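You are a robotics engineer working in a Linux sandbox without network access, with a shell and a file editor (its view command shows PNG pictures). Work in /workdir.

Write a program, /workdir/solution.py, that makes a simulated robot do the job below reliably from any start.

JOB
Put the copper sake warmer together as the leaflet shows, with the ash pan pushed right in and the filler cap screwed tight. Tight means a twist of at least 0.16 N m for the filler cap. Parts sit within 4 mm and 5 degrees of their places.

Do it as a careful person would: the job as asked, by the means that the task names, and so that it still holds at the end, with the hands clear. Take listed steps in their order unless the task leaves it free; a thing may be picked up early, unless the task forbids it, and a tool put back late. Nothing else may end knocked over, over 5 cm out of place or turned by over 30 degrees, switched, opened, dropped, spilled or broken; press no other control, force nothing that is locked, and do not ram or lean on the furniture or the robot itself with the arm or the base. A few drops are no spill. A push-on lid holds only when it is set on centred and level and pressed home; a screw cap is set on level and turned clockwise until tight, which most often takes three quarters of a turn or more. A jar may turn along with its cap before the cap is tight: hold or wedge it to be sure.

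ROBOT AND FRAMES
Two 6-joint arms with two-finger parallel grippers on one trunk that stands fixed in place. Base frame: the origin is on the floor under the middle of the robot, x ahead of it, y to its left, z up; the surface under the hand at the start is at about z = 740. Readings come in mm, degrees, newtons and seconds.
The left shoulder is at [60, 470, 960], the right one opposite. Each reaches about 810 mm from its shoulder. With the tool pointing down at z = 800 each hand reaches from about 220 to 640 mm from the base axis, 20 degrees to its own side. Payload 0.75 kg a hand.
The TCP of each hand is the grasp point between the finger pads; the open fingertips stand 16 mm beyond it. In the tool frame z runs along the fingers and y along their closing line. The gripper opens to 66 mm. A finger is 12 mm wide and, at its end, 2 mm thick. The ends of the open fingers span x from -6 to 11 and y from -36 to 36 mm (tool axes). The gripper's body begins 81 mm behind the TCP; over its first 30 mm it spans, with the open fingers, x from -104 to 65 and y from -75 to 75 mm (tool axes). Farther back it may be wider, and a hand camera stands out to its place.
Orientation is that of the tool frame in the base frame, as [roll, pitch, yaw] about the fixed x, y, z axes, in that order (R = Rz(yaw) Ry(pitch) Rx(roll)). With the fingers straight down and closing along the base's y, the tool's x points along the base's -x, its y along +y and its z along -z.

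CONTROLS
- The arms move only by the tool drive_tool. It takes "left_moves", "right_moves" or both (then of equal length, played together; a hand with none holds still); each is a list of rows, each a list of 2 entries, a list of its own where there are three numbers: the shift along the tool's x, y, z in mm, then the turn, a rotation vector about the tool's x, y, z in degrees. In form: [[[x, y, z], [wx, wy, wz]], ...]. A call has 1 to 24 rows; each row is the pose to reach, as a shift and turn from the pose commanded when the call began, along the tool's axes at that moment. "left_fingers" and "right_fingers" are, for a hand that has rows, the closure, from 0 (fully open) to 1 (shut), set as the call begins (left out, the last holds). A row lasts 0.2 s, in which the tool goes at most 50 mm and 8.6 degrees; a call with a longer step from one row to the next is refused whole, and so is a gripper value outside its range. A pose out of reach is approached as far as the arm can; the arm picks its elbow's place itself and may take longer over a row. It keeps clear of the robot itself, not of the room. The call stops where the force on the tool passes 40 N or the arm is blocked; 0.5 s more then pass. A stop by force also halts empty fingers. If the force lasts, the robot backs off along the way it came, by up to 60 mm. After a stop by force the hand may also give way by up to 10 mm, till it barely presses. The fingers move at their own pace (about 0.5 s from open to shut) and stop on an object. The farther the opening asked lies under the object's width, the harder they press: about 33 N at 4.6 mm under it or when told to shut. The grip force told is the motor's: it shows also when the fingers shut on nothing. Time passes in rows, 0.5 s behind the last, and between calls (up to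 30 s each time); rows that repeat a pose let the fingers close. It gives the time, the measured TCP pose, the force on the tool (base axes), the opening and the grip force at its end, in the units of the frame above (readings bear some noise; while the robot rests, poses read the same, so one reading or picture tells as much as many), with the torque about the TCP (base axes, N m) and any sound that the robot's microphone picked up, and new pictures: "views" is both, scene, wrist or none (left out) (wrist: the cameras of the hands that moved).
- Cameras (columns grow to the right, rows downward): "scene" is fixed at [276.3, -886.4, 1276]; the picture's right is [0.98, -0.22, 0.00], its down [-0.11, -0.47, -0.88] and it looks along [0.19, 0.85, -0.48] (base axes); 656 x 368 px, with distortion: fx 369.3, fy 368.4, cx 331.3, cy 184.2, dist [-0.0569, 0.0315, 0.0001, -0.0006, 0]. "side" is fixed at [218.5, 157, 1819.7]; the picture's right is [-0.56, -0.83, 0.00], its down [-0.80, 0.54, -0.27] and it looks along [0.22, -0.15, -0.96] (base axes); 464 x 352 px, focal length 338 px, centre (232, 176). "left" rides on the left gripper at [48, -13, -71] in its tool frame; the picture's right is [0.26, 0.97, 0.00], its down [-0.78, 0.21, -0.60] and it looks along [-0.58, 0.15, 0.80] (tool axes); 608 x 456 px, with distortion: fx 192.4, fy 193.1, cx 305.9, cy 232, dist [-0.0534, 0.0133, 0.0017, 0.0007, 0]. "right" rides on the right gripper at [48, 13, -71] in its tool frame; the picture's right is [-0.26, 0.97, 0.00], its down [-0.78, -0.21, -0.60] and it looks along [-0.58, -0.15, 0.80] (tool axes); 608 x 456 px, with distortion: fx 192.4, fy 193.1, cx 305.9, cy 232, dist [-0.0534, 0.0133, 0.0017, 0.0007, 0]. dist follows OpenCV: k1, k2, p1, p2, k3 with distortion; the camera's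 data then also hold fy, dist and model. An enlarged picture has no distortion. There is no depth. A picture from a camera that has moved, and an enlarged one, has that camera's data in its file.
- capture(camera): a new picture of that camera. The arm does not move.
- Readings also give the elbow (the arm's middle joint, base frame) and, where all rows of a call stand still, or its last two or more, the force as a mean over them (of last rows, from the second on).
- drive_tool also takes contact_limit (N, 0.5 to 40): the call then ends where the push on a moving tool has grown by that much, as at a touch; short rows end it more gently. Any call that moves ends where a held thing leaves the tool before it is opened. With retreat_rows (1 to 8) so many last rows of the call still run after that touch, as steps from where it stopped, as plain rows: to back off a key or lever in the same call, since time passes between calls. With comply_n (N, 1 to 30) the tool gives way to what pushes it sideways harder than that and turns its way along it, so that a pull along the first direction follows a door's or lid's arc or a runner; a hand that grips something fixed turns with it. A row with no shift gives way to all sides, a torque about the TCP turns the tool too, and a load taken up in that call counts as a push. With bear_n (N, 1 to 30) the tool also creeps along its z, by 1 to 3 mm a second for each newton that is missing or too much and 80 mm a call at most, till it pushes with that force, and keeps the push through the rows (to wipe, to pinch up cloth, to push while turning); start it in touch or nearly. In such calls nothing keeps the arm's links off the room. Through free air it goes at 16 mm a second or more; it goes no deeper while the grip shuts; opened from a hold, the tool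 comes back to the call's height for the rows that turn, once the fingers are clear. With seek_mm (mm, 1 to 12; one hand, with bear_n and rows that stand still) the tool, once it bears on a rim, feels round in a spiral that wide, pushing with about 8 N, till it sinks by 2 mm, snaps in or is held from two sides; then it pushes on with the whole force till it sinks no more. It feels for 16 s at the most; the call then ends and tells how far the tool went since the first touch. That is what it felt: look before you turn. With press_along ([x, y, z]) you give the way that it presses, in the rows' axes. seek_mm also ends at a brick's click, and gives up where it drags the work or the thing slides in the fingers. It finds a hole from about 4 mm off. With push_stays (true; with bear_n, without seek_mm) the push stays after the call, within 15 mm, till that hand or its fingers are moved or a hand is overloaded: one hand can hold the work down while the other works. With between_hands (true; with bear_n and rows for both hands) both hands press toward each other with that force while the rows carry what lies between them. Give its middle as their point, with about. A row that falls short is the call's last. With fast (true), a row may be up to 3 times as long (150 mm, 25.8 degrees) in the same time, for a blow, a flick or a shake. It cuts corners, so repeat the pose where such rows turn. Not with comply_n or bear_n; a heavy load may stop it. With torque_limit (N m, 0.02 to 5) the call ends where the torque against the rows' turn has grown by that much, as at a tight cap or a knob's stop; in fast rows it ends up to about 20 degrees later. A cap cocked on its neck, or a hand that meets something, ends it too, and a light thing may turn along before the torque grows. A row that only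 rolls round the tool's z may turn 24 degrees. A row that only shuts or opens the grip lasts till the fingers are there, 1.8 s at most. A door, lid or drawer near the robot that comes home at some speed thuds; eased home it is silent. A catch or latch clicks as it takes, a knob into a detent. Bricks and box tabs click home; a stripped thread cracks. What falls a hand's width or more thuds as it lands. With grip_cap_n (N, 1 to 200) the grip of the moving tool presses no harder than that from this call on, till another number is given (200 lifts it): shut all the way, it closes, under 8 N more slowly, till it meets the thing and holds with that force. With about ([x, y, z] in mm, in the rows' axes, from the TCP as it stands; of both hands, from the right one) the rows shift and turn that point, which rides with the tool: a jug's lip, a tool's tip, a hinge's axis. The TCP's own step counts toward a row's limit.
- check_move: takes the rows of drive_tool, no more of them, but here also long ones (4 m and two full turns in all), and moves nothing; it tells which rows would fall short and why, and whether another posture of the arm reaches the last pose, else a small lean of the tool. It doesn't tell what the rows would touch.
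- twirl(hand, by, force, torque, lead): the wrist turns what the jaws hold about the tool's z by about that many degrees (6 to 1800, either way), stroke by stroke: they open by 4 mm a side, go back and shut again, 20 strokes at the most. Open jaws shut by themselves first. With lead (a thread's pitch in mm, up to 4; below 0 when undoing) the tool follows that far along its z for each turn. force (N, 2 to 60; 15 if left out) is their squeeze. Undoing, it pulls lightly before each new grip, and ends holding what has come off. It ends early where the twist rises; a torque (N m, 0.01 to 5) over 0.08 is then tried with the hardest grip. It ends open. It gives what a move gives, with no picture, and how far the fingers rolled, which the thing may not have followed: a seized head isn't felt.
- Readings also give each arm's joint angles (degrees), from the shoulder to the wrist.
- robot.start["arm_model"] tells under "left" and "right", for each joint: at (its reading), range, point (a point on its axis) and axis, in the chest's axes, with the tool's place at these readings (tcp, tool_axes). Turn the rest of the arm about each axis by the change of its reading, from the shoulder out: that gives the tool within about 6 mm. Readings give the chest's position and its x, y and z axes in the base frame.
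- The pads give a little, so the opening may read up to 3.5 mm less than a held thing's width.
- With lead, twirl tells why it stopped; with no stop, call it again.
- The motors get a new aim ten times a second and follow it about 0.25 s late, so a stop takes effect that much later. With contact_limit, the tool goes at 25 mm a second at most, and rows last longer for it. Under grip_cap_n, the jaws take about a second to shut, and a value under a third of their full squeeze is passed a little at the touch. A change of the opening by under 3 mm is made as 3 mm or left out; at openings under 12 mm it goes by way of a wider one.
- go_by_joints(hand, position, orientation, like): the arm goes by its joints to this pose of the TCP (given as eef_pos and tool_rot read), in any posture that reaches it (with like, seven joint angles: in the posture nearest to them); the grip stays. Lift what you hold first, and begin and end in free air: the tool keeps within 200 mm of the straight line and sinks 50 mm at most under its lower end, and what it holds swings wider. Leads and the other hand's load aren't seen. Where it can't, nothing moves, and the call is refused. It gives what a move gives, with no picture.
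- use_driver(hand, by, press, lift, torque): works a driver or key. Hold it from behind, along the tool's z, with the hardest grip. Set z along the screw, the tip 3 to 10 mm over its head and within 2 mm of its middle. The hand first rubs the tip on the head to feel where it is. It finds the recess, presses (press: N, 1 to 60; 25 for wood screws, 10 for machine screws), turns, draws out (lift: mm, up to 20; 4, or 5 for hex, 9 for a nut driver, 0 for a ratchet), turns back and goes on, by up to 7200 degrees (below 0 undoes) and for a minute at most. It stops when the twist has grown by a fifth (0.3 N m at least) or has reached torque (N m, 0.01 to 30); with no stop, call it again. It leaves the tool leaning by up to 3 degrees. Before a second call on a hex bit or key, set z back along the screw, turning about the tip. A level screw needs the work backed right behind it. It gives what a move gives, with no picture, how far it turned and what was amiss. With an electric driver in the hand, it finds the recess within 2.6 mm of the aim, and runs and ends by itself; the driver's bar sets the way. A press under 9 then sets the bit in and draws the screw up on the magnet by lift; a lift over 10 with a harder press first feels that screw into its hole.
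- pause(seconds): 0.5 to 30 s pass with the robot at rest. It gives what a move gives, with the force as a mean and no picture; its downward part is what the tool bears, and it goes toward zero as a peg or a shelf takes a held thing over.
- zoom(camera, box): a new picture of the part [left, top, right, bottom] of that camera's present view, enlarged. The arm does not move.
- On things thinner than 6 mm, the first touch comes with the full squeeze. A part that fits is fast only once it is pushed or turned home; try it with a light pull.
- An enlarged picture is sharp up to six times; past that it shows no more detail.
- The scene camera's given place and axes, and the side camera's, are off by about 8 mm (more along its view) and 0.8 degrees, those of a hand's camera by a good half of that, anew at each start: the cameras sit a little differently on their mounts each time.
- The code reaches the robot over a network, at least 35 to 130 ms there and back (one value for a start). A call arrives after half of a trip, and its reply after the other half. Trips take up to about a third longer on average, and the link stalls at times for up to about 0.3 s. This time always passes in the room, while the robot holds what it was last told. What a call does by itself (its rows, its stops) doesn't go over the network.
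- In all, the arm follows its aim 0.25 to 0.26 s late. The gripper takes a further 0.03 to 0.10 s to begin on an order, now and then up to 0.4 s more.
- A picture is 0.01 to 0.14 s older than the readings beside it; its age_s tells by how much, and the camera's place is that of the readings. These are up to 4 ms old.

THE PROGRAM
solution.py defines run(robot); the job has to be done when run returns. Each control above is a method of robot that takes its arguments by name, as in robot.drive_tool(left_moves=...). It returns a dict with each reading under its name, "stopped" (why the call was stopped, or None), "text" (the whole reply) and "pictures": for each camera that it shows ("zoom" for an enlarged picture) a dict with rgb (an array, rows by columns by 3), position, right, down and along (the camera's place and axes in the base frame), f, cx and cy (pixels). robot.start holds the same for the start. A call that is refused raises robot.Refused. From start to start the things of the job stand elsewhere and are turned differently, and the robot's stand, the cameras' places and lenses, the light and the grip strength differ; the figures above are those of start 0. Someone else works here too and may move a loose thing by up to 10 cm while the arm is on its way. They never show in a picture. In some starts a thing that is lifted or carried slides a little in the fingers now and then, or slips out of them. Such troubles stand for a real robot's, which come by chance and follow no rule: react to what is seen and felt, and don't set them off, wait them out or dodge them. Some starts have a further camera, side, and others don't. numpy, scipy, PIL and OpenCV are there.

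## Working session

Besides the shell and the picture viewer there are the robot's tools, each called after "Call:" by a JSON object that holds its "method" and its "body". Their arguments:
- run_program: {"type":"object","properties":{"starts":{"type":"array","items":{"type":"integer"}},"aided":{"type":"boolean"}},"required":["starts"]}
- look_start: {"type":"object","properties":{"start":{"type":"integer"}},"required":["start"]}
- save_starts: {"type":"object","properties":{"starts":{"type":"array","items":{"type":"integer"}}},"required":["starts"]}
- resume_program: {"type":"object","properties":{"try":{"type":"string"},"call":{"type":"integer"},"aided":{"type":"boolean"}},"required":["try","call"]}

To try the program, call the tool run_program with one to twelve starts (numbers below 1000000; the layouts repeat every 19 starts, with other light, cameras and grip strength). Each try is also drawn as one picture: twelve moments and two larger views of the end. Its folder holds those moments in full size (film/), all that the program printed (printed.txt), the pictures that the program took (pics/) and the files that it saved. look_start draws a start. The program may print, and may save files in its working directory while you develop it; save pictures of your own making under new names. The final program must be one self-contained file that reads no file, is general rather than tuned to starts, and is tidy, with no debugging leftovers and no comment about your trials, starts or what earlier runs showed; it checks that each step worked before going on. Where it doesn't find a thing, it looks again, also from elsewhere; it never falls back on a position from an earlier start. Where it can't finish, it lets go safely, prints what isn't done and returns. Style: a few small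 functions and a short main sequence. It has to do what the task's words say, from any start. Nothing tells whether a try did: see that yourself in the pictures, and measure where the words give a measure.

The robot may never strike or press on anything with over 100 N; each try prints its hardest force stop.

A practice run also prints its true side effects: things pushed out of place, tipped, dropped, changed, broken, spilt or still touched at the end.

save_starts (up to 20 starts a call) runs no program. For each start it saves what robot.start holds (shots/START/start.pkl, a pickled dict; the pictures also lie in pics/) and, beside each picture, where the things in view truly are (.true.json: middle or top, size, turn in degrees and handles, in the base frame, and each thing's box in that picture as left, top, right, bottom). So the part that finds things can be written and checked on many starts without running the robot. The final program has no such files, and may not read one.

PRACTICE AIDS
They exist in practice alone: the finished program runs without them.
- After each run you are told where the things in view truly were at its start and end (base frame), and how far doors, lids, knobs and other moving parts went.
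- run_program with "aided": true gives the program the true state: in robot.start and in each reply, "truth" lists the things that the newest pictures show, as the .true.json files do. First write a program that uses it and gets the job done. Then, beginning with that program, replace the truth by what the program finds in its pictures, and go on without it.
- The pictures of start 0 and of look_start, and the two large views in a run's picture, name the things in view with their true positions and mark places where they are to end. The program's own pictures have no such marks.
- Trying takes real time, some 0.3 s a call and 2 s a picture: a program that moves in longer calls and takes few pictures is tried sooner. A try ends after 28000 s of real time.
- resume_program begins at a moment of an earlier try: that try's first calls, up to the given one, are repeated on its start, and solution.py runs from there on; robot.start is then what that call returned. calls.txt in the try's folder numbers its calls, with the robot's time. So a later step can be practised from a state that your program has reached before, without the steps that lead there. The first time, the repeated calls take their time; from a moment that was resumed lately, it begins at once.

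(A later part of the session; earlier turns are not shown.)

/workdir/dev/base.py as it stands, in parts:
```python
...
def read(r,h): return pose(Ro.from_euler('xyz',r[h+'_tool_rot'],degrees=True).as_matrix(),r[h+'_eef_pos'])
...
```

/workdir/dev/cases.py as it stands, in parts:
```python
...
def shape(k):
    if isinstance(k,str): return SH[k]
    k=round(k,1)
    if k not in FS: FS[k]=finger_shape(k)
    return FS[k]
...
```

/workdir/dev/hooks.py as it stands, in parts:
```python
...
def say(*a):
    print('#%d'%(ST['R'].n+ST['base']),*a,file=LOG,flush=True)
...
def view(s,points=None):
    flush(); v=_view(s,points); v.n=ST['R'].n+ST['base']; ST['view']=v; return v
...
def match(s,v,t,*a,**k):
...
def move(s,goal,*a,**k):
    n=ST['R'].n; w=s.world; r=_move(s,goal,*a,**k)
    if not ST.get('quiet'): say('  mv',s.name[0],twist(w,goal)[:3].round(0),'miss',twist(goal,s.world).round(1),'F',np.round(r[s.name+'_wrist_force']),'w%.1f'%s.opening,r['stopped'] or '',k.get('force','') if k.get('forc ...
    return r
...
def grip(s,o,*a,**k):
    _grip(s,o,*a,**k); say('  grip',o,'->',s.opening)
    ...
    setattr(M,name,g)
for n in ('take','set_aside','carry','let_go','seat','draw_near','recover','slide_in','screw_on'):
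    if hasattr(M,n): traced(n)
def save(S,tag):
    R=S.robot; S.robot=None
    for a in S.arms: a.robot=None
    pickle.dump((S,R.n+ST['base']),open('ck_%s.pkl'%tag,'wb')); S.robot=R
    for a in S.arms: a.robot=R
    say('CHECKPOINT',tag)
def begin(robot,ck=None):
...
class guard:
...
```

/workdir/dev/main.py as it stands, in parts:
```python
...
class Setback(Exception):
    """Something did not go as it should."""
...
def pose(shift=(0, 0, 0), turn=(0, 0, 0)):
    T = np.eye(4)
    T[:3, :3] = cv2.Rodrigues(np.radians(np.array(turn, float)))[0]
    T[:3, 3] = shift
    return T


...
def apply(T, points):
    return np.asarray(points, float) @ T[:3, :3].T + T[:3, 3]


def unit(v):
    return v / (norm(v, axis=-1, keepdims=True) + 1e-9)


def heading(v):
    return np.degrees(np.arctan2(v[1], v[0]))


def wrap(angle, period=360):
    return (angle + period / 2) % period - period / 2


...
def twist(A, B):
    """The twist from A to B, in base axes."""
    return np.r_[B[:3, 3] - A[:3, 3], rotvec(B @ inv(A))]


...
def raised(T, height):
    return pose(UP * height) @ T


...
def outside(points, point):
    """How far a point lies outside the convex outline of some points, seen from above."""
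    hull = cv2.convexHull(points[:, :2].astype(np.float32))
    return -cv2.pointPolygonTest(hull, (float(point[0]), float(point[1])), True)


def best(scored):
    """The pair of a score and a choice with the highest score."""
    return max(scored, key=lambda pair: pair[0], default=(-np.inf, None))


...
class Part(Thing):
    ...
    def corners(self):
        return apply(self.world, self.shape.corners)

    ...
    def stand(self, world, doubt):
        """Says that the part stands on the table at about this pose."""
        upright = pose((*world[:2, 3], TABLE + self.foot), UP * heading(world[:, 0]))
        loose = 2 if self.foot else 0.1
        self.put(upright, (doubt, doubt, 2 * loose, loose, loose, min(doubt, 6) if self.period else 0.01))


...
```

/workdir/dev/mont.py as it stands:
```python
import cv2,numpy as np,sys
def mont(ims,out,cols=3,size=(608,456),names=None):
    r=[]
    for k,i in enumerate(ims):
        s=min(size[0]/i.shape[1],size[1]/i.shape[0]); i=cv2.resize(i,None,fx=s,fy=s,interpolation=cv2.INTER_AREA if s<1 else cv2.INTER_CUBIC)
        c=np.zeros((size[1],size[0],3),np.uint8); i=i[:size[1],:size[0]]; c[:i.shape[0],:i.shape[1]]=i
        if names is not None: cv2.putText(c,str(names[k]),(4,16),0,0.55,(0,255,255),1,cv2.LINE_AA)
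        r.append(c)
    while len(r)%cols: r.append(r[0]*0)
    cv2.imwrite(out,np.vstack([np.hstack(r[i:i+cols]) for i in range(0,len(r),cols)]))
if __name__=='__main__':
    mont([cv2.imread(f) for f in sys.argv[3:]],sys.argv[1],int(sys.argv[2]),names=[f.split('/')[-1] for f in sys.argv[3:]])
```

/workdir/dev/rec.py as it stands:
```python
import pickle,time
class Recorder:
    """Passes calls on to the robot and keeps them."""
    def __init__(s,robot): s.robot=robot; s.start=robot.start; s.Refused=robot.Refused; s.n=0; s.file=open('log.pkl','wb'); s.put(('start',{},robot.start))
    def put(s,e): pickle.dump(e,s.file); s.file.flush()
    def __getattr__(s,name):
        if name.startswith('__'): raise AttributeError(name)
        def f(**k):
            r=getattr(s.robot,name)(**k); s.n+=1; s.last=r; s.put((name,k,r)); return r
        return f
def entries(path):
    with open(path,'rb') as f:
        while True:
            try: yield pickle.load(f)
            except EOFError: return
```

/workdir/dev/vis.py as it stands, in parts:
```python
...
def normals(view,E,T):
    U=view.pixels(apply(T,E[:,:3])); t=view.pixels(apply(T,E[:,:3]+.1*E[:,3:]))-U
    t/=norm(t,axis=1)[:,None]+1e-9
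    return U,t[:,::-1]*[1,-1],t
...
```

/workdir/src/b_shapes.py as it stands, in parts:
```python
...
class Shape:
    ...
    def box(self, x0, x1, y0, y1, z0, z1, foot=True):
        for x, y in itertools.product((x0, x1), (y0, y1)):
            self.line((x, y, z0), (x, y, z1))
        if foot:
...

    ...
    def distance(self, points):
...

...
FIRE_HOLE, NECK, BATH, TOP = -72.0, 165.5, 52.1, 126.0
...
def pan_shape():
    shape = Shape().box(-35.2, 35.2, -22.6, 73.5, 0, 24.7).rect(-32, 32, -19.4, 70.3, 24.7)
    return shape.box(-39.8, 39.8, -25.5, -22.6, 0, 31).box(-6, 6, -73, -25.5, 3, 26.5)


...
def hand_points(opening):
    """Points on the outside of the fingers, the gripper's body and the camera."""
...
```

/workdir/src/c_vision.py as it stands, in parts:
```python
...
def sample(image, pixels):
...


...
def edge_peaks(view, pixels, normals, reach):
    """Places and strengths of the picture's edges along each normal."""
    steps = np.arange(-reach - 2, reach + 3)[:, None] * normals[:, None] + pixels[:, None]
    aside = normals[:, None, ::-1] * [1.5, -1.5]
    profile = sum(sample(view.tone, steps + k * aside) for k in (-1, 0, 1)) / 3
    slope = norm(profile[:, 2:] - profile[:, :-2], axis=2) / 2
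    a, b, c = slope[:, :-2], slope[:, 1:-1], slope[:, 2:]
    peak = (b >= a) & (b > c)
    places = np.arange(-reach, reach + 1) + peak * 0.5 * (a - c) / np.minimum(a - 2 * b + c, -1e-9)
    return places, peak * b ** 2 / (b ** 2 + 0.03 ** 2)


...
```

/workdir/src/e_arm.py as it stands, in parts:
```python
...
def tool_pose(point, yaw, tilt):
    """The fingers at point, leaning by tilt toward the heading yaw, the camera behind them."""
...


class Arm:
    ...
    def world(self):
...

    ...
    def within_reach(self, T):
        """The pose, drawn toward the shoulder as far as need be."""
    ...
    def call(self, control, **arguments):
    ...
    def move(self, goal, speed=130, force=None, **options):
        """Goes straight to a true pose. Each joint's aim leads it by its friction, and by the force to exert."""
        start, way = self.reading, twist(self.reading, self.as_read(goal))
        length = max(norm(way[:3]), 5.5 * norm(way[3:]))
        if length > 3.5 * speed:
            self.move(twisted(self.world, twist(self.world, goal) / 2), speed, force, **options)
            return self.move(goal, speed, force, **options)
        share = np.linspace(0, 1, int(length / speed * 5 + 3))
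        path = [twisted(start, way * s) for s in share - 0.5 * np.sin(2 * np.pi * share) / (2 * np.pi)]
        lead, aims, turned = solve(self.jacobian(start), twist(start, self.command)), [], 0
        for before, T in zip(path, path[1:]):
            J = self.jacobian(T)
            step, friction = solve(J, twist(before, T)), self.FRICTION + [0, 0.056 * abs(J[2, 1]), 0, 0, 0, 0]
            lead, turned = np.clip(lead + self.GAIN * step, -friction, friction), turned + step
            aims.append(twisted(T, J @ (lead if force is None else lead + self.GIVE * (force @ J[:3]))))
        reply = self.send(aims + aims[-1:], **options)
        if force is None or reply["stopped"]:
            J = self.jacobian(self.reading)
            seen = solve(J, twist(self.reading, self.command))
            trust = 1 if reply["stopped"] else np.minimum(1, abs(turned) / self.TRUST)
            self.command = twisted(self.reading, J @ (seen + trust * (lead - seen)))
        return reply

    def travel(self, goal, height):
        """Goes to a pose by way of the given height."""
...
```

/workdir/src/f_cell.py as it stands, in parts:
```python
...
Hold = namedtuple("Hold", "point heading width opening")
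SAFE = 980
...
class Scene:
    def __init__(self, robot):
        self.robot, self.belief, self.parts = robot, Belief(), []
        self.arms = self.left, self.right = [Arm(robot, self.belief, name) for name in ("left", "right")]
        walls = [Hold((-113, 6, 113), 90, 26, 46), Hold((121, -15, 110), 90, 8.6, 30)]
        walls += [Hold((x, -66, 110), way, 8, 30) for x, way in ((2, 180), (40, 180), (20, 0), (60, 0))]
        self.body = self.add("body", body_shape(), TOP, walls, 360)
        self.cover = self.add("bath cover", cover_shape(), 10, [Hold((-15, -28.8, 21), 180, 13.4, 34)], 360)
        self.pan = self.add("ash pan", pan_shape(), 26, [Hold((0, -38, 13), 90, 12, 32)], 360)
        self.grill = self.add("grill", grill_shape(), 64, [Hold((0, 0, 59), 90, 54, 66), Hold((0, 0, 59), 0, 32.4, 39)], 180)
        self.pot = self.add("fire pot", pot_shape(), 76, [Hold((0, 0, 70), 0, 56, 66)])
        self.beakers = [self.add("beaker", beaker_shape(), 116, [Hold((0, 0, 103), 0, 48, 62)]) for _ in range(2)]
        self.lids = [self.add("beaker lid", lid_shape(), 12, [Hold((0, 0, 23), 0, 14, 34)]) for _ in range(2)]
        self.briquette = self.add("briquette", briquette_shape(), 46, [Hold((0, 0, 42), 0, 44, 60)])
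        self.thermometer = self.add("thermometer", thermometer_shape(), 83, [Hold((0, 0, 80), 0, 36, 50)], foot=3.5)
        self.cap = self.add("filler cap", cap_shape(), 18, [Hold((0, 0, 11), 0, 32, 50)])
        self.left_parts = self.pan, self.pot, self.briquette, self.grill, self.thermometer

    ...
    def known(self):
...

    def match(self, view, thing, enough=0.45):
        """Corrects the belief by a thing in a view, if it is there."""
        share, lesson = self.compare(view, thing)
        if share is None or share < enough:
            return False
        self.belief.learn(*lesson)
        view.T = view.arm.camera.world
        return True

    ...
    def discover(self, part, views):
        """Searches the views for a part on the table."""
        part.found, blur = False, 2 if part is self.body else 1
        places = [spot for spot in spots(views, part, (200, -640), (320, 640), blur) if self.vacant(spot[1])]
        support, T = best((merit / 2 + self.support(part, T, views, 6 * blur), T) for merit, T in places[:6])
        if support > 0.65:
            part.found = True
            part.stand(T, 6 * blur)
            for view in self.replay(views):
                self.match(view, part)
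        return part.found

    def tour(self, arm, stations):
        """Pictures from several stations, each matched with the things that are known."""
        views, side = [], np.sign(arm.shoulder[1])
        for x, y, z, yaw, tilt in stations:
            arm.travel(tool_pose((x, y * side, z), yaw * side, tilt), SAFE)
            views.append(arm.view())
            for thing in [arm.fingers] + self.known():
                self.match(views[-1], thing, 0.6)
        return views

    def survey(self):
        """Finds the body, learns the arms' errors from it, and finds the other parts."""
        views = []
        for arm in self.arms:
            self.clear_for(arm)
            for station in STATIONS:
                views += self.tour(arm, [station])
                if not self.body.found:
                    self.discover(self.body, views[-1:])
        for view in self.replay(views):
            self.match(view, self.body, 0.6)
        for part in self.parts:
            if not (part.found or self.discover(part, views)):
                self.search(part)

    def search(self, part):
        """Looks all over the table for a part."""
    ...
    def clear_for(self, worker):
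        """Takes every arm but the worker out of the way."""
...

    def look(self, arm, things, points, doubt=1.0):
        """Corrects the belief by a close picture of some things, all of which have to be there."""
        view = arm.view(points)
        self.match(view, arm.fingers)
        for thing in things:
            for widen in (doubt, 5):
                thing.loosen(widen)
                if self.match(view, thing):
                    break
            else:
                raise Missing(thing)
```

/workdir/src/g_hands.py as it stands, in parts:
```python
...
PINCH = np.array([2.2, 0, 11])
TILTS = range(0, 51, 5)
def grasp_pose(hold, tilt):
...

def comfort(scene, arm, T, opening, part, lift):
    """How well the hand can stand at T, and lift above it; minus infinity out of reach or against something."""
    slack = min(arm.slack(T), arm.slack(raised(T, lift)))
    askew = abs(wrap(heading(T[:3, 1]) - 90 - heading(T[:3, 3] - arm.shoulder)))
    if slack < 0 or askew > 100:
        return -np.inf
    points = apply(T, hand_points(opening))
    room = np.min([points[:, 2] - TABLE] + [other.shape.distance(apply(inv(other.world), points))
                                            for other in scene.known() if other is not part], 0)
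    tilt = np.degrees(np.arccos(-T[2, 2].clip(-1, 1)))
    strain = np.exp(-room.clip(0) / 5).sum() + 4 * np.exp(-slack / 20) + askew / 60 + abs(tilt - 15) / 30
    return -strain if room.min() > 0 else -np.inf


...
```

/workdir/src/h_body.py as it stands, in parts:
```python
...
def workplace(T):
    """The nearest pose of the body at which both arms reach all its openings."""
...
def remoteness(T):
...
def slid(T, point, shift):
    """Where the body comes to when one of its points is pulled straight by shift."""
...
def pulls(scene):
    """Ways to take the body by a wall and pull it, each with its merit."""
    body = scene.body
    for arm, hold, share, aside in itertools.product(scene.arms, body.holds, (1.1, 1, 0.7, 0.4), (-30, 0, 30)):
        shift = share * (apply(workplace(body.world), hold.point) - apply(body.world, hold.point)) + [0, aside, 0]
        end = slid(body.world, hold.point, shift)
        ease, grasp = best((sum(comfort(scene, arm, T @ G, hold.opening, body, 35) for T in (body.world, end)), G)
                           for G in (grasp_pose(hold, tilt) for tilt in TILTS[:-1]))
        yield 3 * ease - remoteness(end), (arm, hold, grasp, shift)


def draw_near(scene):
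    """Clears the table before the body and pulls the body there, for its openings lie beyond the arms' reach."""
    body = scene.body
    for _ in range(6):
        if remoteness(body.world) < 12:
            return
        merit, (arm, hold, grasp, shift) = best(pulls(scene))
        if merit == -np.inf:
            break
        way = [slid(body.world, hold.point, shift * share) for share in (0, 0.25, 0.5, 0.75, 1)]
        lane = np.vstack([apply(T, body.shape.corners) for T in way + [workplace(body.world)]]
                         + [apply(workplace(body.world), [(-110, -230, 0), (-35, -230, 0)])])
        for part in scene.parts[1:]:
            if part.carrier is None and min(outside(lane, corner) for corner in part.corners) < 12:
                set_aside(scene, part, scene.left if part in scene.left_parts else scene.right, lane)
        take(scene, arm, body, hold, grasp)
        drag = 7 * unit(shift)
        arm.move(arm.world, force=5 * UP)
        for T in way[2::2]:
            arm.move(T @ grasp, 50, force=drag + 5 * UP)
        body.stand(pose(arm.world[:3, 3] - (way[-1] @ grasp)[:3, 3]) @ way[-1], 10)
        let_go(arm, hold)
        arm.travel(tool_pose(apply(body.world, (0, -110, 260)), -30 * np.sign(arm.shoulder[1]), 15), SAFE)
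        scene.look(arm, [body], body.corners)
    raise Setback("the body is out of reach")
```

```bash
cd /workdir; python3 - <<'E'
s=open('src/c_vision.py').read()
s=s.replace('''    aside = normals[:, None, ::-1] * [1.5, -1.5]
    profile = sum(sample(view.tone, steps + k * aside) for k in (-1, 0, 1)) / 3
    slope = norm(profile[:, 2:] - profile[:, :-2], axis=2) / 2
''','''    aside = normals[:, None, ::-1] * [1, -1]
    left, right = (sum(sample(view.tone, steps + side * k * aside) for k in (0.7, 2.3)) / 2 for side in (-1, 1))
    slope = norm((left + right)[:, 2:] - (left + right)[:, :-2], axis=2) / 4
    slant = norm(left - right, axis=2)[:, 2:-2] / 3
''')
s=s.replace('(b ** 2 + 0.03 ** 2)','(b ** 2 + 0.02 ** 2 + 5 * slant ** 2)')
open('src/c_vision.py','w').write(s)

s=open('src/e_arm.py').read()
s=s.replace('''        if force is None or reply["stopped"]:
''','''        if reply["stopped"]:
            self.command = self.reading
        elif force is None:
''')
s=s.replace('''trust = 1 if reply["stopped"] else np.minimum(1, abs(turned) / self.TRUST)''','''trust = np.minimum(1, abs(turned) / self.TRUST)''')
open('src/e_arm.py','w').write(s)

s=open('src/b_shapes.py').read()
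s=s.replace('box(-6, 6, -73, -25.5, 3, 26.5)','box(-7.5, 7.5, -73, -25.5, 3, 26.5)')
open('src/b_shapes.py','w').write(s)

s=open('src/f_cell.py').read()
s=s.replace('[Hold((0, -38, 13), 90, 12, 32)]','[Hold((0, -38, 13), 90, 16, 34)]').replace('[Hold((0, 0, 11), 0, 32, 50)]','[Hold((-2.2, 0, 11), 0, 32, 50)]')
s=s.replace('support > 0.65','support > 0.55').replace('thing, 0.6)','thing, 0.55)').replace('self.body, 0.6)','self.body, 0.55)').replace('enough=0.45','enough=0.4')
s=s.replace('''    def look(self, arm, things, points, doubt=1.0):''','''    def look(self, arm, things, points, doubt=1.0, enough=0.4):''').replace('if self.match(view, thing):\n                    break','if self.match(view, thing, enough):\n                    break')
open('src/f_cell.py','w').write(s)

s=open('src/g_hands.py').read()
s=s[:s.index('def comfort')]+'''def comfort(scene, arm, T, opening, part, hover):
    """How well the hand can stand at T, and hover off it; minus infinity out of reach or against something."""
    slack = min(arm.slack(T), arm.slack(pose(hover) @ T))
    askew = abs(wrap(heading(T[:3, 1]) - 90 - heading(T[:3, 3] - arm.shoulder)))
    if slack < 0 or askew > 100:
        return -np.inf
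    points = apply(T, hand_points(opening))
    room = np.min([points[:, 2] - TABLE] + [other.shape.distance(apply(inv(other.world), points))
                                            for other in scene.known() if other is not part], 0)
    tilt = np.degrees(np.arccos(-T[2, 2].clip(-1, 1)))
    strain = np.exp(-room.clip(0) / 5).sum() + 4 * np.exp(-slack / 20) + askew / 60 + abs(tilt - 15) / 30
    return -strain if room.min() > 0 else -np.inf


def choose_grasp(scene, arm, part, goals, hover, tilts=TILTS):
    """The grasp that suits both where the part stands and one of the goals."""
    def options():
        for hold, tilt in itertools.product(part.holds, tilts):
            G = grasp_pose(hold, tilt)
            here, grasp = best((comfort(scene, arm, part.world @ turn @ G, hold.opening, part, 45 * UP), turn @ G)
                               for turn in part.turns)
            yield here + max(comfort(scene, arm, goal @ G, hold.opening, part, hover) for goal in goals), (hold, grasp)
    return best(options())


def astray(thing, T, way=UP):
    """How far the corners of a thing lie from their places at T, mainly across the way."""
    miss = apply(T, thing.shape.corners[:16]) - apply(thing.world, thing.shape.corners[:16])
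    return norm(miss - 0.7 * np.outer(miss @ way, way), axis=1).max()


def bring(thing, T, within=np.inf, way=UP, tries=4, speed=60):
    """Moves what an arm carries to T, and corrects till the readings agree."""
    for _ in range(tries):
        if thing.carrier.move(T @ inv(thing.T), speed)["stopped"] or astray(thing, T, way) < within:
            return


def around(point, reach):
    return point + reach * np.vstack([np.eye(3), -np.eye(3)])


def take(scene, arm, part, hold, grasp):
    """Closes the fingers on a part, looking at it on the way down."""
    scene.clear_for(arm)
    arm.grip(hold.opening)
    above = (TOP if part is scene.body else part.height) - hold.point[2]
    arm.travel(raised(part.world @ grasp, above + 55), SAFE)
    scene.look(arm, [part], np.vstack([part.corners, around(arm.world[:3, 3], 30)]), 2, 0.5)
    bring(arm.fingers, raised(part.world @ grasp, above + 14))
    scene.look(arm, [part], around(apply(part.world @ grasp, PINCH), 45), 0.3)
    if astray(arm.fingers, raised(part.world @ grasp, above + 14)) > 2:
        bring(arm.fingers, raised(part.world @ grasp, above + 10), 2, tries=2)
    bring(arm.fingers, part.world @ grasp, 1.5, tries=3, speed=40)
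    arm.grip(0)
    if not -5 < arm.opening - hold.width < 5:
        raise Setback(f"the fingers missed the {part.name}")


def let_go(arm, opening):
    arm.move(arm.world)
    arm.grip(opening)
    arm.move(arm.within_reach(raised(arm.world, 45)), 60)


def pick_up(scene, arm, part, goals, hover, tilts=TILTS):
    ease, (part.hold, grasp) = choose_grasp(scene, arm, part, goals, hover, tilts)
    if ease == -np.inf:
        raise Setback(f"the {part.name} is out of reach")
    take(scene, arm, part, part.hold, grasp)
    part.put(part.world, (1.5, 1.5, 1.5, 2, 2, 0.01), arm)
    arm.move(arm.within_reach(raised(arm.world, 60)), 60)
    scene.look(arm, [part], part.corners)


def carry(scene, part, goals, hover):
    """Brings a held part to hover off the goal that suits its arm best, and gives that goal."""
    arm = part.carrier
    _, goal = best((comfort(scene, arm, goal @ inv(part.T), part.hold.opening, part, hover), goal) for goal in goals)
    tallest = max(other.corners[:, 2].max() for other in scene.known() if other is not part)
    arm.travel(pose(hover) @ goal @ inv(part.T), tallest + part.hold.point[2] + 30)
    return goal


def free_spots(scene, part, lane):
    """Places outside the lane within easy reach of the arm that is to fit the part, each with its turns."""
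    shoulder = (scene.left if part in scene.left_parts else scene.right).shoulder
    others = [lane] + [other.corners for other in scene.known() if other is not part]
    free = [(x, y, TABLE) for x in range(240, 600, 20) for y in range(-560, 561, 20)
            if 270 < np.hypot(x - shoulder[0], y - shoulder[1]) < 520
            and min(outside(points, (x, y)) for points in others) > part.radius + 30]
    for spot in sorted(free, key=lambda spot: norm(spot - part.world[:3, 3]))[:40:4]:
        yield [pose(spot, UP * yaw) for yaw in range(0, 360, 15)]


def put_down(scene, part, goals):
    arm, goal = part.carrier, carry(scene, part, goals, 25 * UP)
    scene.look(arm, [part], part.corners)
    bring(part, goal, speed=40)
    part.stand(part.world, 2)
    let_go(arm, part.hold.opening)
    scene.look(arm, [part], around(goal[:3, 3], part.radius + 20))


def set_aside(scene, part, lane):
    for goals in free_spots(scene, part, lane):
        ease, arm = best((choose_grasp(scene, arm, part, goals, 25 * UP)[0], arm) for arm in scene.arms)
        if ease > -np.inf:
            pick_up(scene, arm, part, goals, 25 * UP)
            return put_down(scene, part, goals)
    raise Setback(f"there is no room for the {part.name}")


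'''
open('src/g_hands.py','w').write(s)

s=open('src/h_body.py').read()
s=s.replace('body, 35)','body, 35 * UP)')
s=s[:s.index('def draw_near')]+'''def pan_lane(T):
    """The body at T with the room that the ash pan needs before it."""
    return apply(T, [(-125, 70, 0), (180, 70, 0), (180, -70, 0), (-35, -230, 0), (-125, -230, 0)])


def pull(scene, arm, hold, grasp, shift):
    """Pulls the body by a wall, with a lift that keeps it from tipping."""
    body = scene.body
    take(scene, arm, body, hold, grasp)
    start = body.world
    arm.move(arm.world, force=5 * UP)
    for share in (0.5, 1):
        end = slid(start, hold.point, shift * share)
        arm.move(end @ grasp, 50, force=7 * unit(shift) + 5 * UP)
    body.stand(pose(arm.world[:3, 3] - (end @ grasp)[:3, 3]) @ end, 10)
    let_go(arm, hold.opening)
    arm.travel(tool_pose(apply(body.world, (0, -70, 280)), -30 * np.sign(arm.shoulder[1]), 15), SAFE)
    scene.look(arm, [body], body.corners, enough=0.55)


def draw_near(scene, within):
    """Clears the table before the body and pulls the body there, as its openings lie beyond the arms' reach."""
    body = scene.body
    for _ in range(5):
        merit, choice = best(pulls(scene)) if remoteness(body.world) > within else (-np.inf, None)
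        if merit == -np.inf:
            return
        _, hold, _, shift = choice
        way = [apply(slid(body.world, hold.point, shift * share), body.shape.corners) for share in (0, 0.5, 1)]
        lane = np.vstack(way + [pan_lane(workplace(body.world))])
        for part in scene.parts[1:]:
            if part.carrier is None and min(outside(lane, corner) for corner in part.corners) < 12:
                set_aside(scene, part, lane)
        pull(scene, *choice)


'''
open('src/h_body.py','w').write(s)
E
cat > src/i_job.py <<'E'
# ---------------------------------------------------------------- the leaflet's steps

def line_up(scene, part, host, mouth, way, eyes):
    """Brings a held part to just before the pose mouth of its host, which it is to enter along the way."""
    scene.look(part.carrier, [part, host], np.vstack([part.corners, host.corners]))
    bring(part, host.world @ pose(-5 * way) @ mouth, 2, way, 2)
    for _ in range(3):
        front = part.corners[np.argsort(part.corners @ host.world[:3, :3] @ way)[-len(part.corners) // 4:]]
        for eye in eyes:
            scene.look(eye, [part, host], np.vstack([around(point, 12) for point in front]), 0.3)
        goal = host.world @ pose(-3 * way) @ mouth
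        if astray(part, goal, host.world[:3, :3] @ way) < 0.7:
            return
        bring(part, goal, 0.6, host.world[:3, :3] @ way)


def leave(scene, part, host, place):
    """Lets go of a part and sees that it sits at its place."""
    arm = part.carrier
    part.put(host.world @ place, (1, 1, 4, 1, 1, 0.01), host)
    let_go(arm, part.hold.opening)
    scene.look(arm, [part], np.vstack([around(point, 15) for point in part.corners]))
    miss = gap(place, part.T)
    scene.debug = miss
    if norm(miss[:3]) > 30 or norm(miss[3:]) > 40:
        raise Setback(f"the {part.name} does not sit in its place")


def seat(scene, arm, part, host, place, depth):
    """Lowers a part by depth into its place in the host."""
    goals, hover = [host.world @ place @ turn for turn in part.turns], (depth + 25) * UP
    pick_up(scene, arm, part, goals, hover)
    place = inv(host.world) @ carry(scene, part, goals, hover)
    line_up(scene, part, host, raised(place, depth), -UP, [arm])
    bring(part, host.world @ raised(place, max(0, depth - 8)), speed=20)
    if depth > 8:
        bring(part, host.world @ place, speed=30)
    leave(scene, part, host, place)


def slide_in(scene):
    pan, body, arm = scene.pan, scene.body, scene.left
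    place, way = pose((FIRE_HOLE, -47.4, 12.6)), np.array([0.0, 1, 0])
    hover = body.world[:3, :3] @ (-115 * way)
    pick_up(scene, arm, pan, [body.world @ place], hover)
    carry(scene, pan, [body.world @ place], hover)
    scene.right.travel(tool_pose(apply(body.world, (45, -135, 130)), heading(body.world[:, 0]) + 165, 20), SAFE)
    line_up(scene, pan, body, pose(-96 * way) @ place, way, [scene.right, arm])
    for left in (86, 40, 0):
        bring(pan, body.world @ pose(-left * way) @ place, speed=25)
        scene.look(scene.right, [pan, body], pan.corners)
    arm.move(body.world @ place @ inv(pan.T), force=body.world[:3, :3] @ (6 * way))
    scene.look(scene.right, [pan, body], pan.corners)
    leave(scene, pan, body, place)


def screw_on(scene):
    cap, body, arm = scene.cap, scene.body, scene.right
    place = pose((NECK, 0, 127))
    goals = [body.world @ place @ turn for turn in cap.turns]
    pick_up(scene, arm, cap, goals, 36 * UP, [0])
    place = inv(body.world) @ carry(scene, cap, goals, 36 * UP)
    line_up(scene, cap, body, raised(place, 11), -UP, [arm])
    arm.move(body.world @ raised(place, 3) @ inv(cap.T), 20, force=-3 * UP)
    reply = arm.call("twirl", hand=arm.name, by=720, force=15, torque=0.24, lead=2)
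    scene.debug = reply["text"]
    arm.command = arm.reading
    leave(scene, cap, body, place)


def recover(scene, setback):
    """Frees the hands, and finds again what has gone missing."""
    lost = [setback.part] if isinstance(setback, Missing) else []
    for arm in scene.arms:
        for part in [part for part in scene.parts if part.carrier is arm]:
            if part not in lost and abs(arm.opening - part.hold.width) < 5:
                put_down(scene, part, next(free_spots(scene, part, pan_lane(scene.body.world))))
            else:
                part.stand(part.world, 20)
                lost = [part]
        if arm.world[2, 3] < SAFE - 20:
            let_go(arm, min(66, arm.opening + 16))
    for part in lost:
        scene.search(part)


def steps(scene):
    left, right, body, cover = scene.left, scene.right, scene.body, scene.cover
    yield "the body", lambda: draw_near(scene, 12)
    yield "the ash pan", lambda: slide_in(scene)
    yield "the fire pot", lambda: seat(scene, left, scene.pot, body, pose((FIRE_HOLE, 0, 72)), 54)
    yield "the briquette", lambda: seat(scene, left, scene.briquette, scene.pot, pose(42 * UP), 34)
    yield "the grill", lambda: seat(scene, left, scene.grill, body, pose((FIRE_HOLE, 0, 116)), 10)
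    yield "the bath cover", lambda: seat(scene, right, cover, body, pose((BATH, 0, 119)), 7)
    for beaker, x in zip(scene.beakers, (-33, 33)):
        yield "a beaker", lambda: seat(scene, right, beaker, cover, pose((x, 23.9, -66)), 76)
    for lid, beaker in zip(scene.lids, scene.beakers):
        yield "a beaker lid", lambda: seat(scene, right, lid, beaker, pose(109 * UP), 7)
    yield "the thermometer", lambda: seat(scene, left, scene.thermometer, cover, pose((36, -37, -59.7)), 69.7)
    yield "the filler cap", lambda: screw_on(scene)


E
python3 - <<'E'
s=open('/workdir/dev/hooks.py').read()
s=s.replace("'carry','let_go','seat'","'carry','leave','line_up','seat'")
s+='''
def go(robot,ck=None,first=0,last=99,tries=2):
    S=begin(robot,ck)
    with guard():
        if ck is None: S.survey(); save(S,'0')
        for k,(name,step) in enumerate(M.steps(S)):
            if not first<=k<=last: continue
            for t in range(tries):
                try: step(); break
                except Setback as e:
                    say('SETBACK',e); print('setback',k,e)
                    if t==tries-1: raise
                    M.recover(S,e)
            say('DONE',name,getattr(S,'debug','')); S.debug=''; save(S,str(k+1))
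        S.clear_for(None)
'''
open('/workdir/dev/hooks.py','w').write(s)
E
cat > solution.py <<'E'
import sys; sys.path.insert(0,'/workdir/dev')
from hooks import *
def run(robot): go(robot,last=0)
E
cat > dev/tr.sh <<'E'
#!/bin/bash
# tr.sh RUN FROM TO : trace lines of calls FROM..TO
sed 's/  */ /g; s/\[ /[/g; s/\. /  /g; s/\.\]/]/g; s/  */ /g; s/ \]/]/g; s/-0 /0 /g' /workdir/runs/$1*/trace.txt | awk -v a=$2 -v b=$3 '/^#/{n=substr($1,2)+0} n>=a&&n<=b' | cut -c1-${4:-140}
E
chmod +x dev/tr.sh; cd dev; python3 -c "import dbg"
```

```text
(no output)
```

Call:
{"method": "run_program", "body": {"starts": [4]}}

```text
start 4: the program ran to its end; ended at 287 s after 165 calls; force stops 0; side effects: none; picture: runs/015_start4/film.png
truly, at the start (base frame, mm): copper warmer body middle [585.0, -84.0, 809.0], turned -96.0 degrees; ash pan middle [399.0, 166.0, 755.0], turned -66.0 degrees; iron fire pot middle [551.0, 287.0, 778.0], turned -85.0 degrees; charcoal briquette middle [395.0, 285.0, 763.0], turned -81.0 degrees; snack grill middle [715.0, 158.0, 772.0], turned 28.0 degrees; bath cover middle [446.0, -384.0, 757.0], turned -60.0 degrees; tin beaker middle [628.0, -295.0, 798.0], turned -101.0 degrees; beaker lid middle [399.0, -130.0, 754.0], turned -91.0 degrees; tin beaker middle [604.0, -397.0, 798.0], turned -63.0 degrees; beaker lid middle [434.0, -221.0, 754.0], turned -117.0 degrees; sake thermometer middle [629.0, 354.0, 786.0], turned -90.0 degrees; filler cap middle [406.0, -72.0, 749.0], turned -90.0 degrees
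truly, at the end (base frame, mm): copper warmer body middle [454.0, 0.0, 809.0], turned -103.0 degrees; ash pan middle [243.0, 264.0, 755.0], turned -136.0 degrees; iron fire pot middle [551.0, 287.0, 778.0], turned -85.0 degrees; charcoal briquette middle [395.0, 285.0, 763.0], turned -81.0 degrees; snack grill middle [715.0, 158.0, 772.0], turned 28.0 degrees; bath cover middle [446.0, -384.0, 757.0], turned -60.0 degrees; tin beaker middle [628.0, -295.0, 798.0], turned -101.0 degrees; beaker lid middle [304.0, -152.0, 754.0], turned -91.0 degrees; tin beaker middle [604.0, -397.0, 798.0], turned -63.0 degrees; beaker lid middle [410.0, -254.0, 754.0], turned -117.0 degrees; sake thermometer middle [629.0, 354.0, 786.0], turned -90.0 degrees; filler cap middle [268.0, -74.0, 749.0], turned -75.0 degrees
```

```bash
cd /workdir; dev/tr.sh 015 108 170; grep -c . runs/015_start4/trace.txt; grep -E "NO|CHECK" runs/015_start4/trace.txt
```

```text
#108 see filler cap 0.68 n132 [0.2 0.6 0.2 0 0 -0]
#108 take right body tilt30 hd-180
#109 grip 30 -> 29.6
#110 mv r [0 0 173] miss [-0.4 -0.5 0.1 0.1 -0.1 0.1] F [0 2 -7] w29.6 
#111 mv r [252 21 -0] miss [2.4 -3.2 -4.2 0.1 1 -0.5] F [-17 -11 -4] w29.6 
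#112 mv r [-2 3 -44] miss [-0.5 1.6 0.4 -0.3 0.3 0.2] F [1 1 5] w29.6 
#113 see fingers 0.50 n192 [0 0 0 0 0 -0]
#113 see body 0.57 n362 [1.3 0 0.6 0.1 0.1 0.4]
#114 mv r [1 -2 -41] miss [-2 1.5 -4 -0.1 -0.2 0.4] F [1 2 4] w29.6 
#115 see body 0.55 n207 [0.7 0.2 0.6 -0.1 0 -0.3]
#116 mv r [2 -2 1] miss [-0.6 2.8 0.3 -0.1 0.1 0.1] F [-14 -9 -1] w29.6 
#117 mv r [1 -3 -0] miss [-0.2 2.2 0.2 -0.1 0 0.1] F [16 11 -2] w29.6 
#118 mv r [0 -2 -26] miss [-0.9 -0.5 -1.1 -0.4 -0.2 0.3] F [1 1 4] w29.6 
#119 grip 0 -> 7.8
#120 mv r [0 0 0] miss [-0.1 0 0.1 0 0 -0.1] F [-12 -8 -1] w7.8 [0 0 5]
#121 mv r [-61 29 2] miss [30.8 -21.6 -1.8 -0.5 0.6 -2.4] F [-17 -12 0] w8.1 stopped in row 9 (right hand): the arm was blocked; the command
#122 mv r [-92 52 2] miss [64.7 -41.9 -1.7 -0.7 0.4 -1.8] F [-18 -12 2] w8.1 stopped in row 9 (right hand): the arm was blocked; the command
#123 mv r [0 0 0] miss [0.1 0 0 -0.1 0.1 0.1] F [-18 -12 2] w8.1 
#124 grip 30 -> 30.2
#125 mv r [0 0 45] miss [9.6 -3.3 -3.9 -0.4 -1 1.2] F [1 1 -8] w29.9 
#126 mv r [0 0 77] miss [4.3 -5.6 1.8 -0.2 -0.2 -0.8] F [2 1 -6] w29.9 
#127 mv r [-26 20 38] miss [7.7 -5.1 -0.4 0.1 0.1 -0.9] F [-14 -17 -7] w29.9 
#128 see body 0.73 n617 [1.8 -0.2 0 -0.1 0.1 -2.6]
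#128 take right body tilt20 hd-180
#129 grip 30 -> 29.9
#130 mv r [-4 1 -40] miss [-1.1 -0.2 -4.2 -0.3 0.4 -0.4] F [4 4 5] w29.9 
#131 mv r [1 0 -44] miss [0.1 0 4.5 0.4 -0.2 0.3] F [1 1 4] w29.9 
#132 see body 0.68 n366 [1.4 -1.2 0.9 -0.3 0.2 0.4]
#133 mv r [0 -1 -45] miss [0.5 0.8 1.6 0.2 -0.1 -0] F [2 2 4] w29.9 
#134 see body 0.68 n164 [0.2 0.5 0.4 0.2 0 -0.4]
#135 mv r [0 -1 -31] miss [-0.8 0.7 0.4 0.1 -0.1 0.1] F [1 1 4] w29.9 
#136 grip 0 -> 7.8
#137 mv r [0 0 0] miss [0 0 0.1 0 0 -0.1] F [1 1 -1] w7.8 [0 0 5]
#138 mv r [-30 24 1] miss [6.8 -1.9 -1.6 -0.5 -0.1 -1.8] F [15 2 -13] w8.3 [-5.31 4.57 5]
#139 mv r [-37 27 2] miss [5.9 -1.4 -0.8 -0.6 -0.2 -2] F [14 -1 -6] w8.3 [-5.31 4.57 5]
#140 mv r [0 0 0] miss [-5.1 2.4 0.4 0.4 0.2 -0.4] F [1 4 -8] w8.1 
#141 grip 30 -> 30.2
#142 mv r [0 0 45] miss [0.3 0.3 -0.6 -0.1 -0.1 0.2] F [2 2 -7] w30.2 
#143 mv r [0 0 75] miss [-0.9 -0.3 1 0.2 -0.1 0.1] F [1 0 -6] w30.2 
#144 mv r [-2 4 39] miss [0 -0.1 0.3 -0.1 -0.1 -0.1] F [-5 -10 -2] w30.2 
#145 see body 0.78 n570 [4.3 -6.8 -0.2 -0.2 0 -3.3]
#145 take left body tilt20 hd90
#146 mv r [-50 -241 15] miss [-0.4 -1.5 0.3 0.6 0.1 0.1] F [9 7 2] w30.2 
#147 mv r [-50 -239 15] miss [0.3 -0.9 -0.2 0.8 -0.3 0.4] F [8 1 1] w30.2 
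#147 mv r [-101 -481 30] miss [0.3 -0.9 -0.2 0.8 -0.3 0.4] F [8 1 1] w30.2 
#148 grip 46 -> 46.3
#149 mv l [209 -382 -69] miss [-0.5 1.4 -6 1 0.3 -0.3] F [-9 9 -3] w46.3 
#150 mv l [0 -1 -42] miss [2 -0.8 -0.1 0.1 -0.2 0.2] F [1 -1 5] w46.3 
#151 see body 0.92 n219 [0.6 -0.7 0.9 0 -0.1 -0.3]
#152 mv l [-1 0 -42] miss [-0.9 -0.7 -1.5 0.3 0.3 0.3] F [2 -2 5] w46.3 
#153 see body 0.90 n78 [0 0.2 0.5 0.1 0 0]
#154 mv l [1 1 -25] miss [-0.6 0.6 1.5 -0.1 -0.2 -0.1] F [1 -3 5] w46.3 
#155 grip 0 -> 24.2
#156 mv l [0 0 0] miss [0.2 0 -0.1 -0.1 0 0.2] F [-3 2 2] w23.9 [0 0 5]
#157 mv l [-12 25 3] miss [-2.4 -1.5 -2.4 -0.6 1.1 1.8] F [16 -23 -10] w24.2 [-2.99 6.33 5]
#158 mv l [-9 26 2] miss [-3.4 -3.6 -2.6 -0.9 1.2 2.1] F [16 -22 -9] w24.2 [-2.99 6.33 5]
#159 mv l [0 0 0] miss [-0.1 -0.3 0.1 -0.1 -0.1 0.1] F [10 -9 -6] w24.2 
#160 grip 46 -> 46.0
#161 mv l [0 0 45] miss [-0.4 -0.2 0.2 -0.4 -0.1 0.1] F [0 0 -7] w46.0 
#162 mv l [0 0 73] miss [0.2 -0.3 -0.7 0.1 0 -0.3] F [0 -1 -6] w46.0 
#163 mv l [-103 -88 41] miss [-0.9 -1.4 -0.5 0.3 -0.3 -0.1] F [-9 13 -6] w46.0 
#164 see body 0.79 n588 [0.6 7.4 0.3 -0.2 0 3]
#164 DONE the body 
#164 CHECKPOINT 1
#165 mv l [-80 427 31] miss [-1.9 2.1 2.4 -1.2 -0.7 0.1] F [4 0 -4] w46.0 
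170
#26   see beaker lid 0.39 n239 NO
#26 CHECKPOINT 0
#164 CHECKPOINT 1
```

```bash
cd /workdir/runs/015_start4; python3 ../../dev/mont.py ../../pics/a.png 3 ov/113.jpg ov/115.jpg ov/128.jpg ov/132.jpg ov/151.jpg ov/164.jpg; ls film; cat calls.txt | sed -n '108,128p' | tr '\n' ';'
```

```text
00_0s.png
01_19s.png
02_39s.png
03_74s.png
04_93s.png
05_111s.png
06_126s.png
07_149s.png
08_175s.png
09_209s.png
10_249s.png
11_287s.png
108 190.8 s zoom;109 192.5 s drive_tool;110 194.9 s drive_tool;111 198.0 s drive_tool;112 199.4 s drive_tool;113 199.5 s zoom;114 201.4 s drive_tool;115 201.5 s zoom;116 202.8 s drive_tool;117 204.1 s drive_tool;118 205.9 s drive_tool;119 207.5 s drive_tool;120 208.7 s drive_tool;121 210.9 s drive_tool;122 213.2 s drive_tool;123 214.4 s drive_tool;124 216.1 s drive_tool;125 217.9 s drive_tool;126 219.5 s drive_tool;127 222.5 s drive_tool;128 222.6 s zoom;
```

View /workdir/pics/a.png

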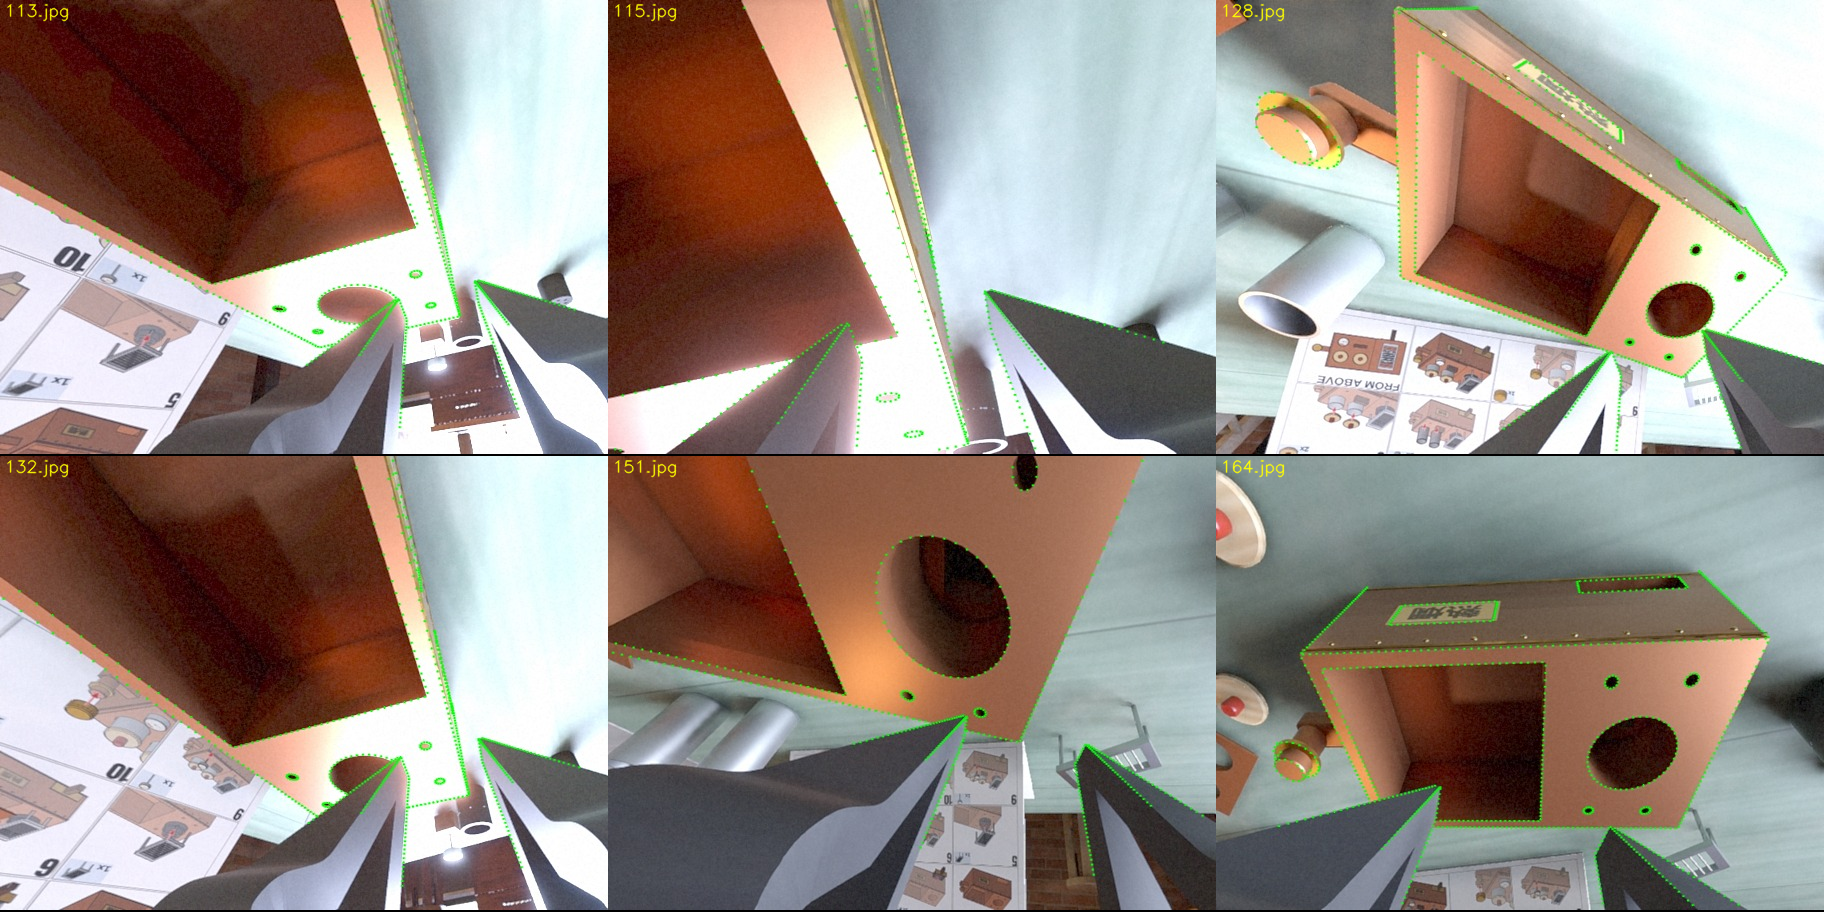

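```bash
cd /workdir; python3 - <<'E'
s=open('src/e_arm.py').read()
s=s.replace('''            seen = solve(J, twist(self.reading, self.command))
''','''            seen = np.clip(solve(J, twist(self.reading, self.command)), -friction, friction)
''')
open('src/e_arm.py','w').write(s)
s=open('src/h_body.py').read()
s=s.replace('''    arm.move(arm.world, force=5 * UP)
''','')
s=s.replace('force=7 * unit(shift) + 5 * UP','force=6.5 * unit(shift) + 7 * UP')
open('src/h_body.py','w').write(s)
E
cat > solution.py <<'E'
import sys; sys.path.insert(0,'/workdir/dev')
from hooks import *
def run(robot): go(robot,'/workdir/runs/015_start4/ck_1.pkl',1,1,1)
E
python3 dev/mont.py pics/b.png 2 runs/014_start4/film/09*.png runs/014_start4/film/10*.png; ls runs/014_start4/film
```

```text
00_0s.png
01_20s.png
02_32s.png
03_68s.png
04_79s.png
05_98s.png
06_111s.png
07_131s.png
08_148s.png
09_178s.png
10_199s.png
11_223s.png
```

Call:
{"method": "resume_program", "body": {"try": "015_start4", "call": 164}}

```text
start 4: the program ran to its end; ended at 291 s after 6 calls; force stops 0; side effects: none; picture: runs/016_start4/film.png
truly, at the start (base frame, mm): copper warmer body middle [585.0, -84.0, 809.0], turned -96.0 degrees; ash pan middle [399.0, 166.0, 755.0], turned -66.0 degrees; iron fire pot middle [551.0, 287.0, 778.0], turned -85.0 degrees; charcoal briquette middle [395.0, 285.0, 763.0], turned -81.0 degrees; snack grill middle [715.0, 158.0, 772.0], turned 28.0 degrees; bath cover middle [446.0, -384.0, 757.0], turned -60.0 degrees; tin beaker middle [628.0, -295.0, 798.0], turned -101.0 degrees; beaker lid middle [399.0, -130.0, 754.0], turned -91.0 degrees; tin beaker middle [604.0, -397.0, 798.0], turned -63.0 degrees; beaker lid middle [434.0,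 -221.0, 754.0], turned -117.0 degrees; sake thermometer middle [629.0, 354.0, 786.0], turned -90.0 degrees; filler cap middle [406.0, -72.0, 749.0], turned -90.0 degrees
truly, at the end (base frame, mm): copper warmer body middle [454.0, 0.0, 809.0], turned -103.0 degrees; ash pan middle [243.0, 264.0, 755.0], turned -136.0 degrees; iron fire pot middle [551.0, 287.0, 778.0], turned -85.0 degrees; charcoal briquette middle [395.0, 285.0, 763.0], turned -81.0 degrees; snack grill middle [715.0, 158.0, 772.0], turned 28.0 degrees; bath cover middle [446.0, -384.0, 757.0], turned -60.0 degrees; tin beaker middle [628.0, -295.0, 798.0], turned -101.0 degrees; beaker lid middle [304.0, -152.0, 754.0], turned -91.0 degrees; tin beaker middle [604.0, -397.0, 798.0], turned -63.0 degrees; beaker lid middle [410.0, -254.0, 754.0], turned -117.0 degrees; sake thermometer middle [629.0, 354.0, 786.0], turned -90.0 degrees; filler cap middle [268.0, -74.0, 749.0], turned -75.0 degrees
setback 1 the ash pan is not where it was
FAILED Missing('the ash pan is not where it was')
```

```bash
cd /workdir; dev/tr.sh 016 0 999 | head -20; python3 dev/mont.py pics/a.png 3 runs/016_start4/ov/*.jpg runs/014_start4/film/09*.png runs/014_start4/film/10*.png
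```

```text
#164 slide_in
#164 take left ash pan tilt15 hd90
#165 grip 34 -> 34.1
#166 mv l [-170 248 -39] miss [0.5 0.8 1.4 -1 -0.4 0] F [5 -7 1] w34.1 
#167 mv l [-1 -1 -144] miss [-1.3 1.1 2.5 0.6 0.2 0.2] F [2 0 6] w34.1 
#168 see ash pan 0.51 n374 [0.1 0.2 0.4 0.2 0 -0.1]
#169 mv l [2 -2 -45] miss [-2.3 2.1 30 0.9 -0.3 0.4] F [1 -1 5] w34.1 
#170 see ash pan 0.37 n254 NO
#170 see ash pan 0.37 n254 NO
#170 SETBACK the ash pan is not where it was
#170 File "/workdir/dev/hooks.py", line 51, in g
 say(name,*[x.name for x in a if hasattr(x,'name')],*['tilt%.0f hd%.0f'%(np.degrees(np.arccos(-x[2,2])),heading(x[:3,1])-90) for x in a if n
 ~^^^^^^^^
 File "/workdir/dev/main.py", line 863, in take
 scene.look(arm, [part], around(apply(part.world @ grasp, PINCH), 45), 0.3)
 ~~~~~~~~~~^^^^^^^^^^^^^^^^^^^^^^^^^^^^^^^^^^^^^^^^^^^^^^^^^^^^^^^^^^^^^^^^
 File "/workdir/dev/main.py", line 800, in look
 raise Missing(thing)
main.Missing: the ash pan is not where it was
```

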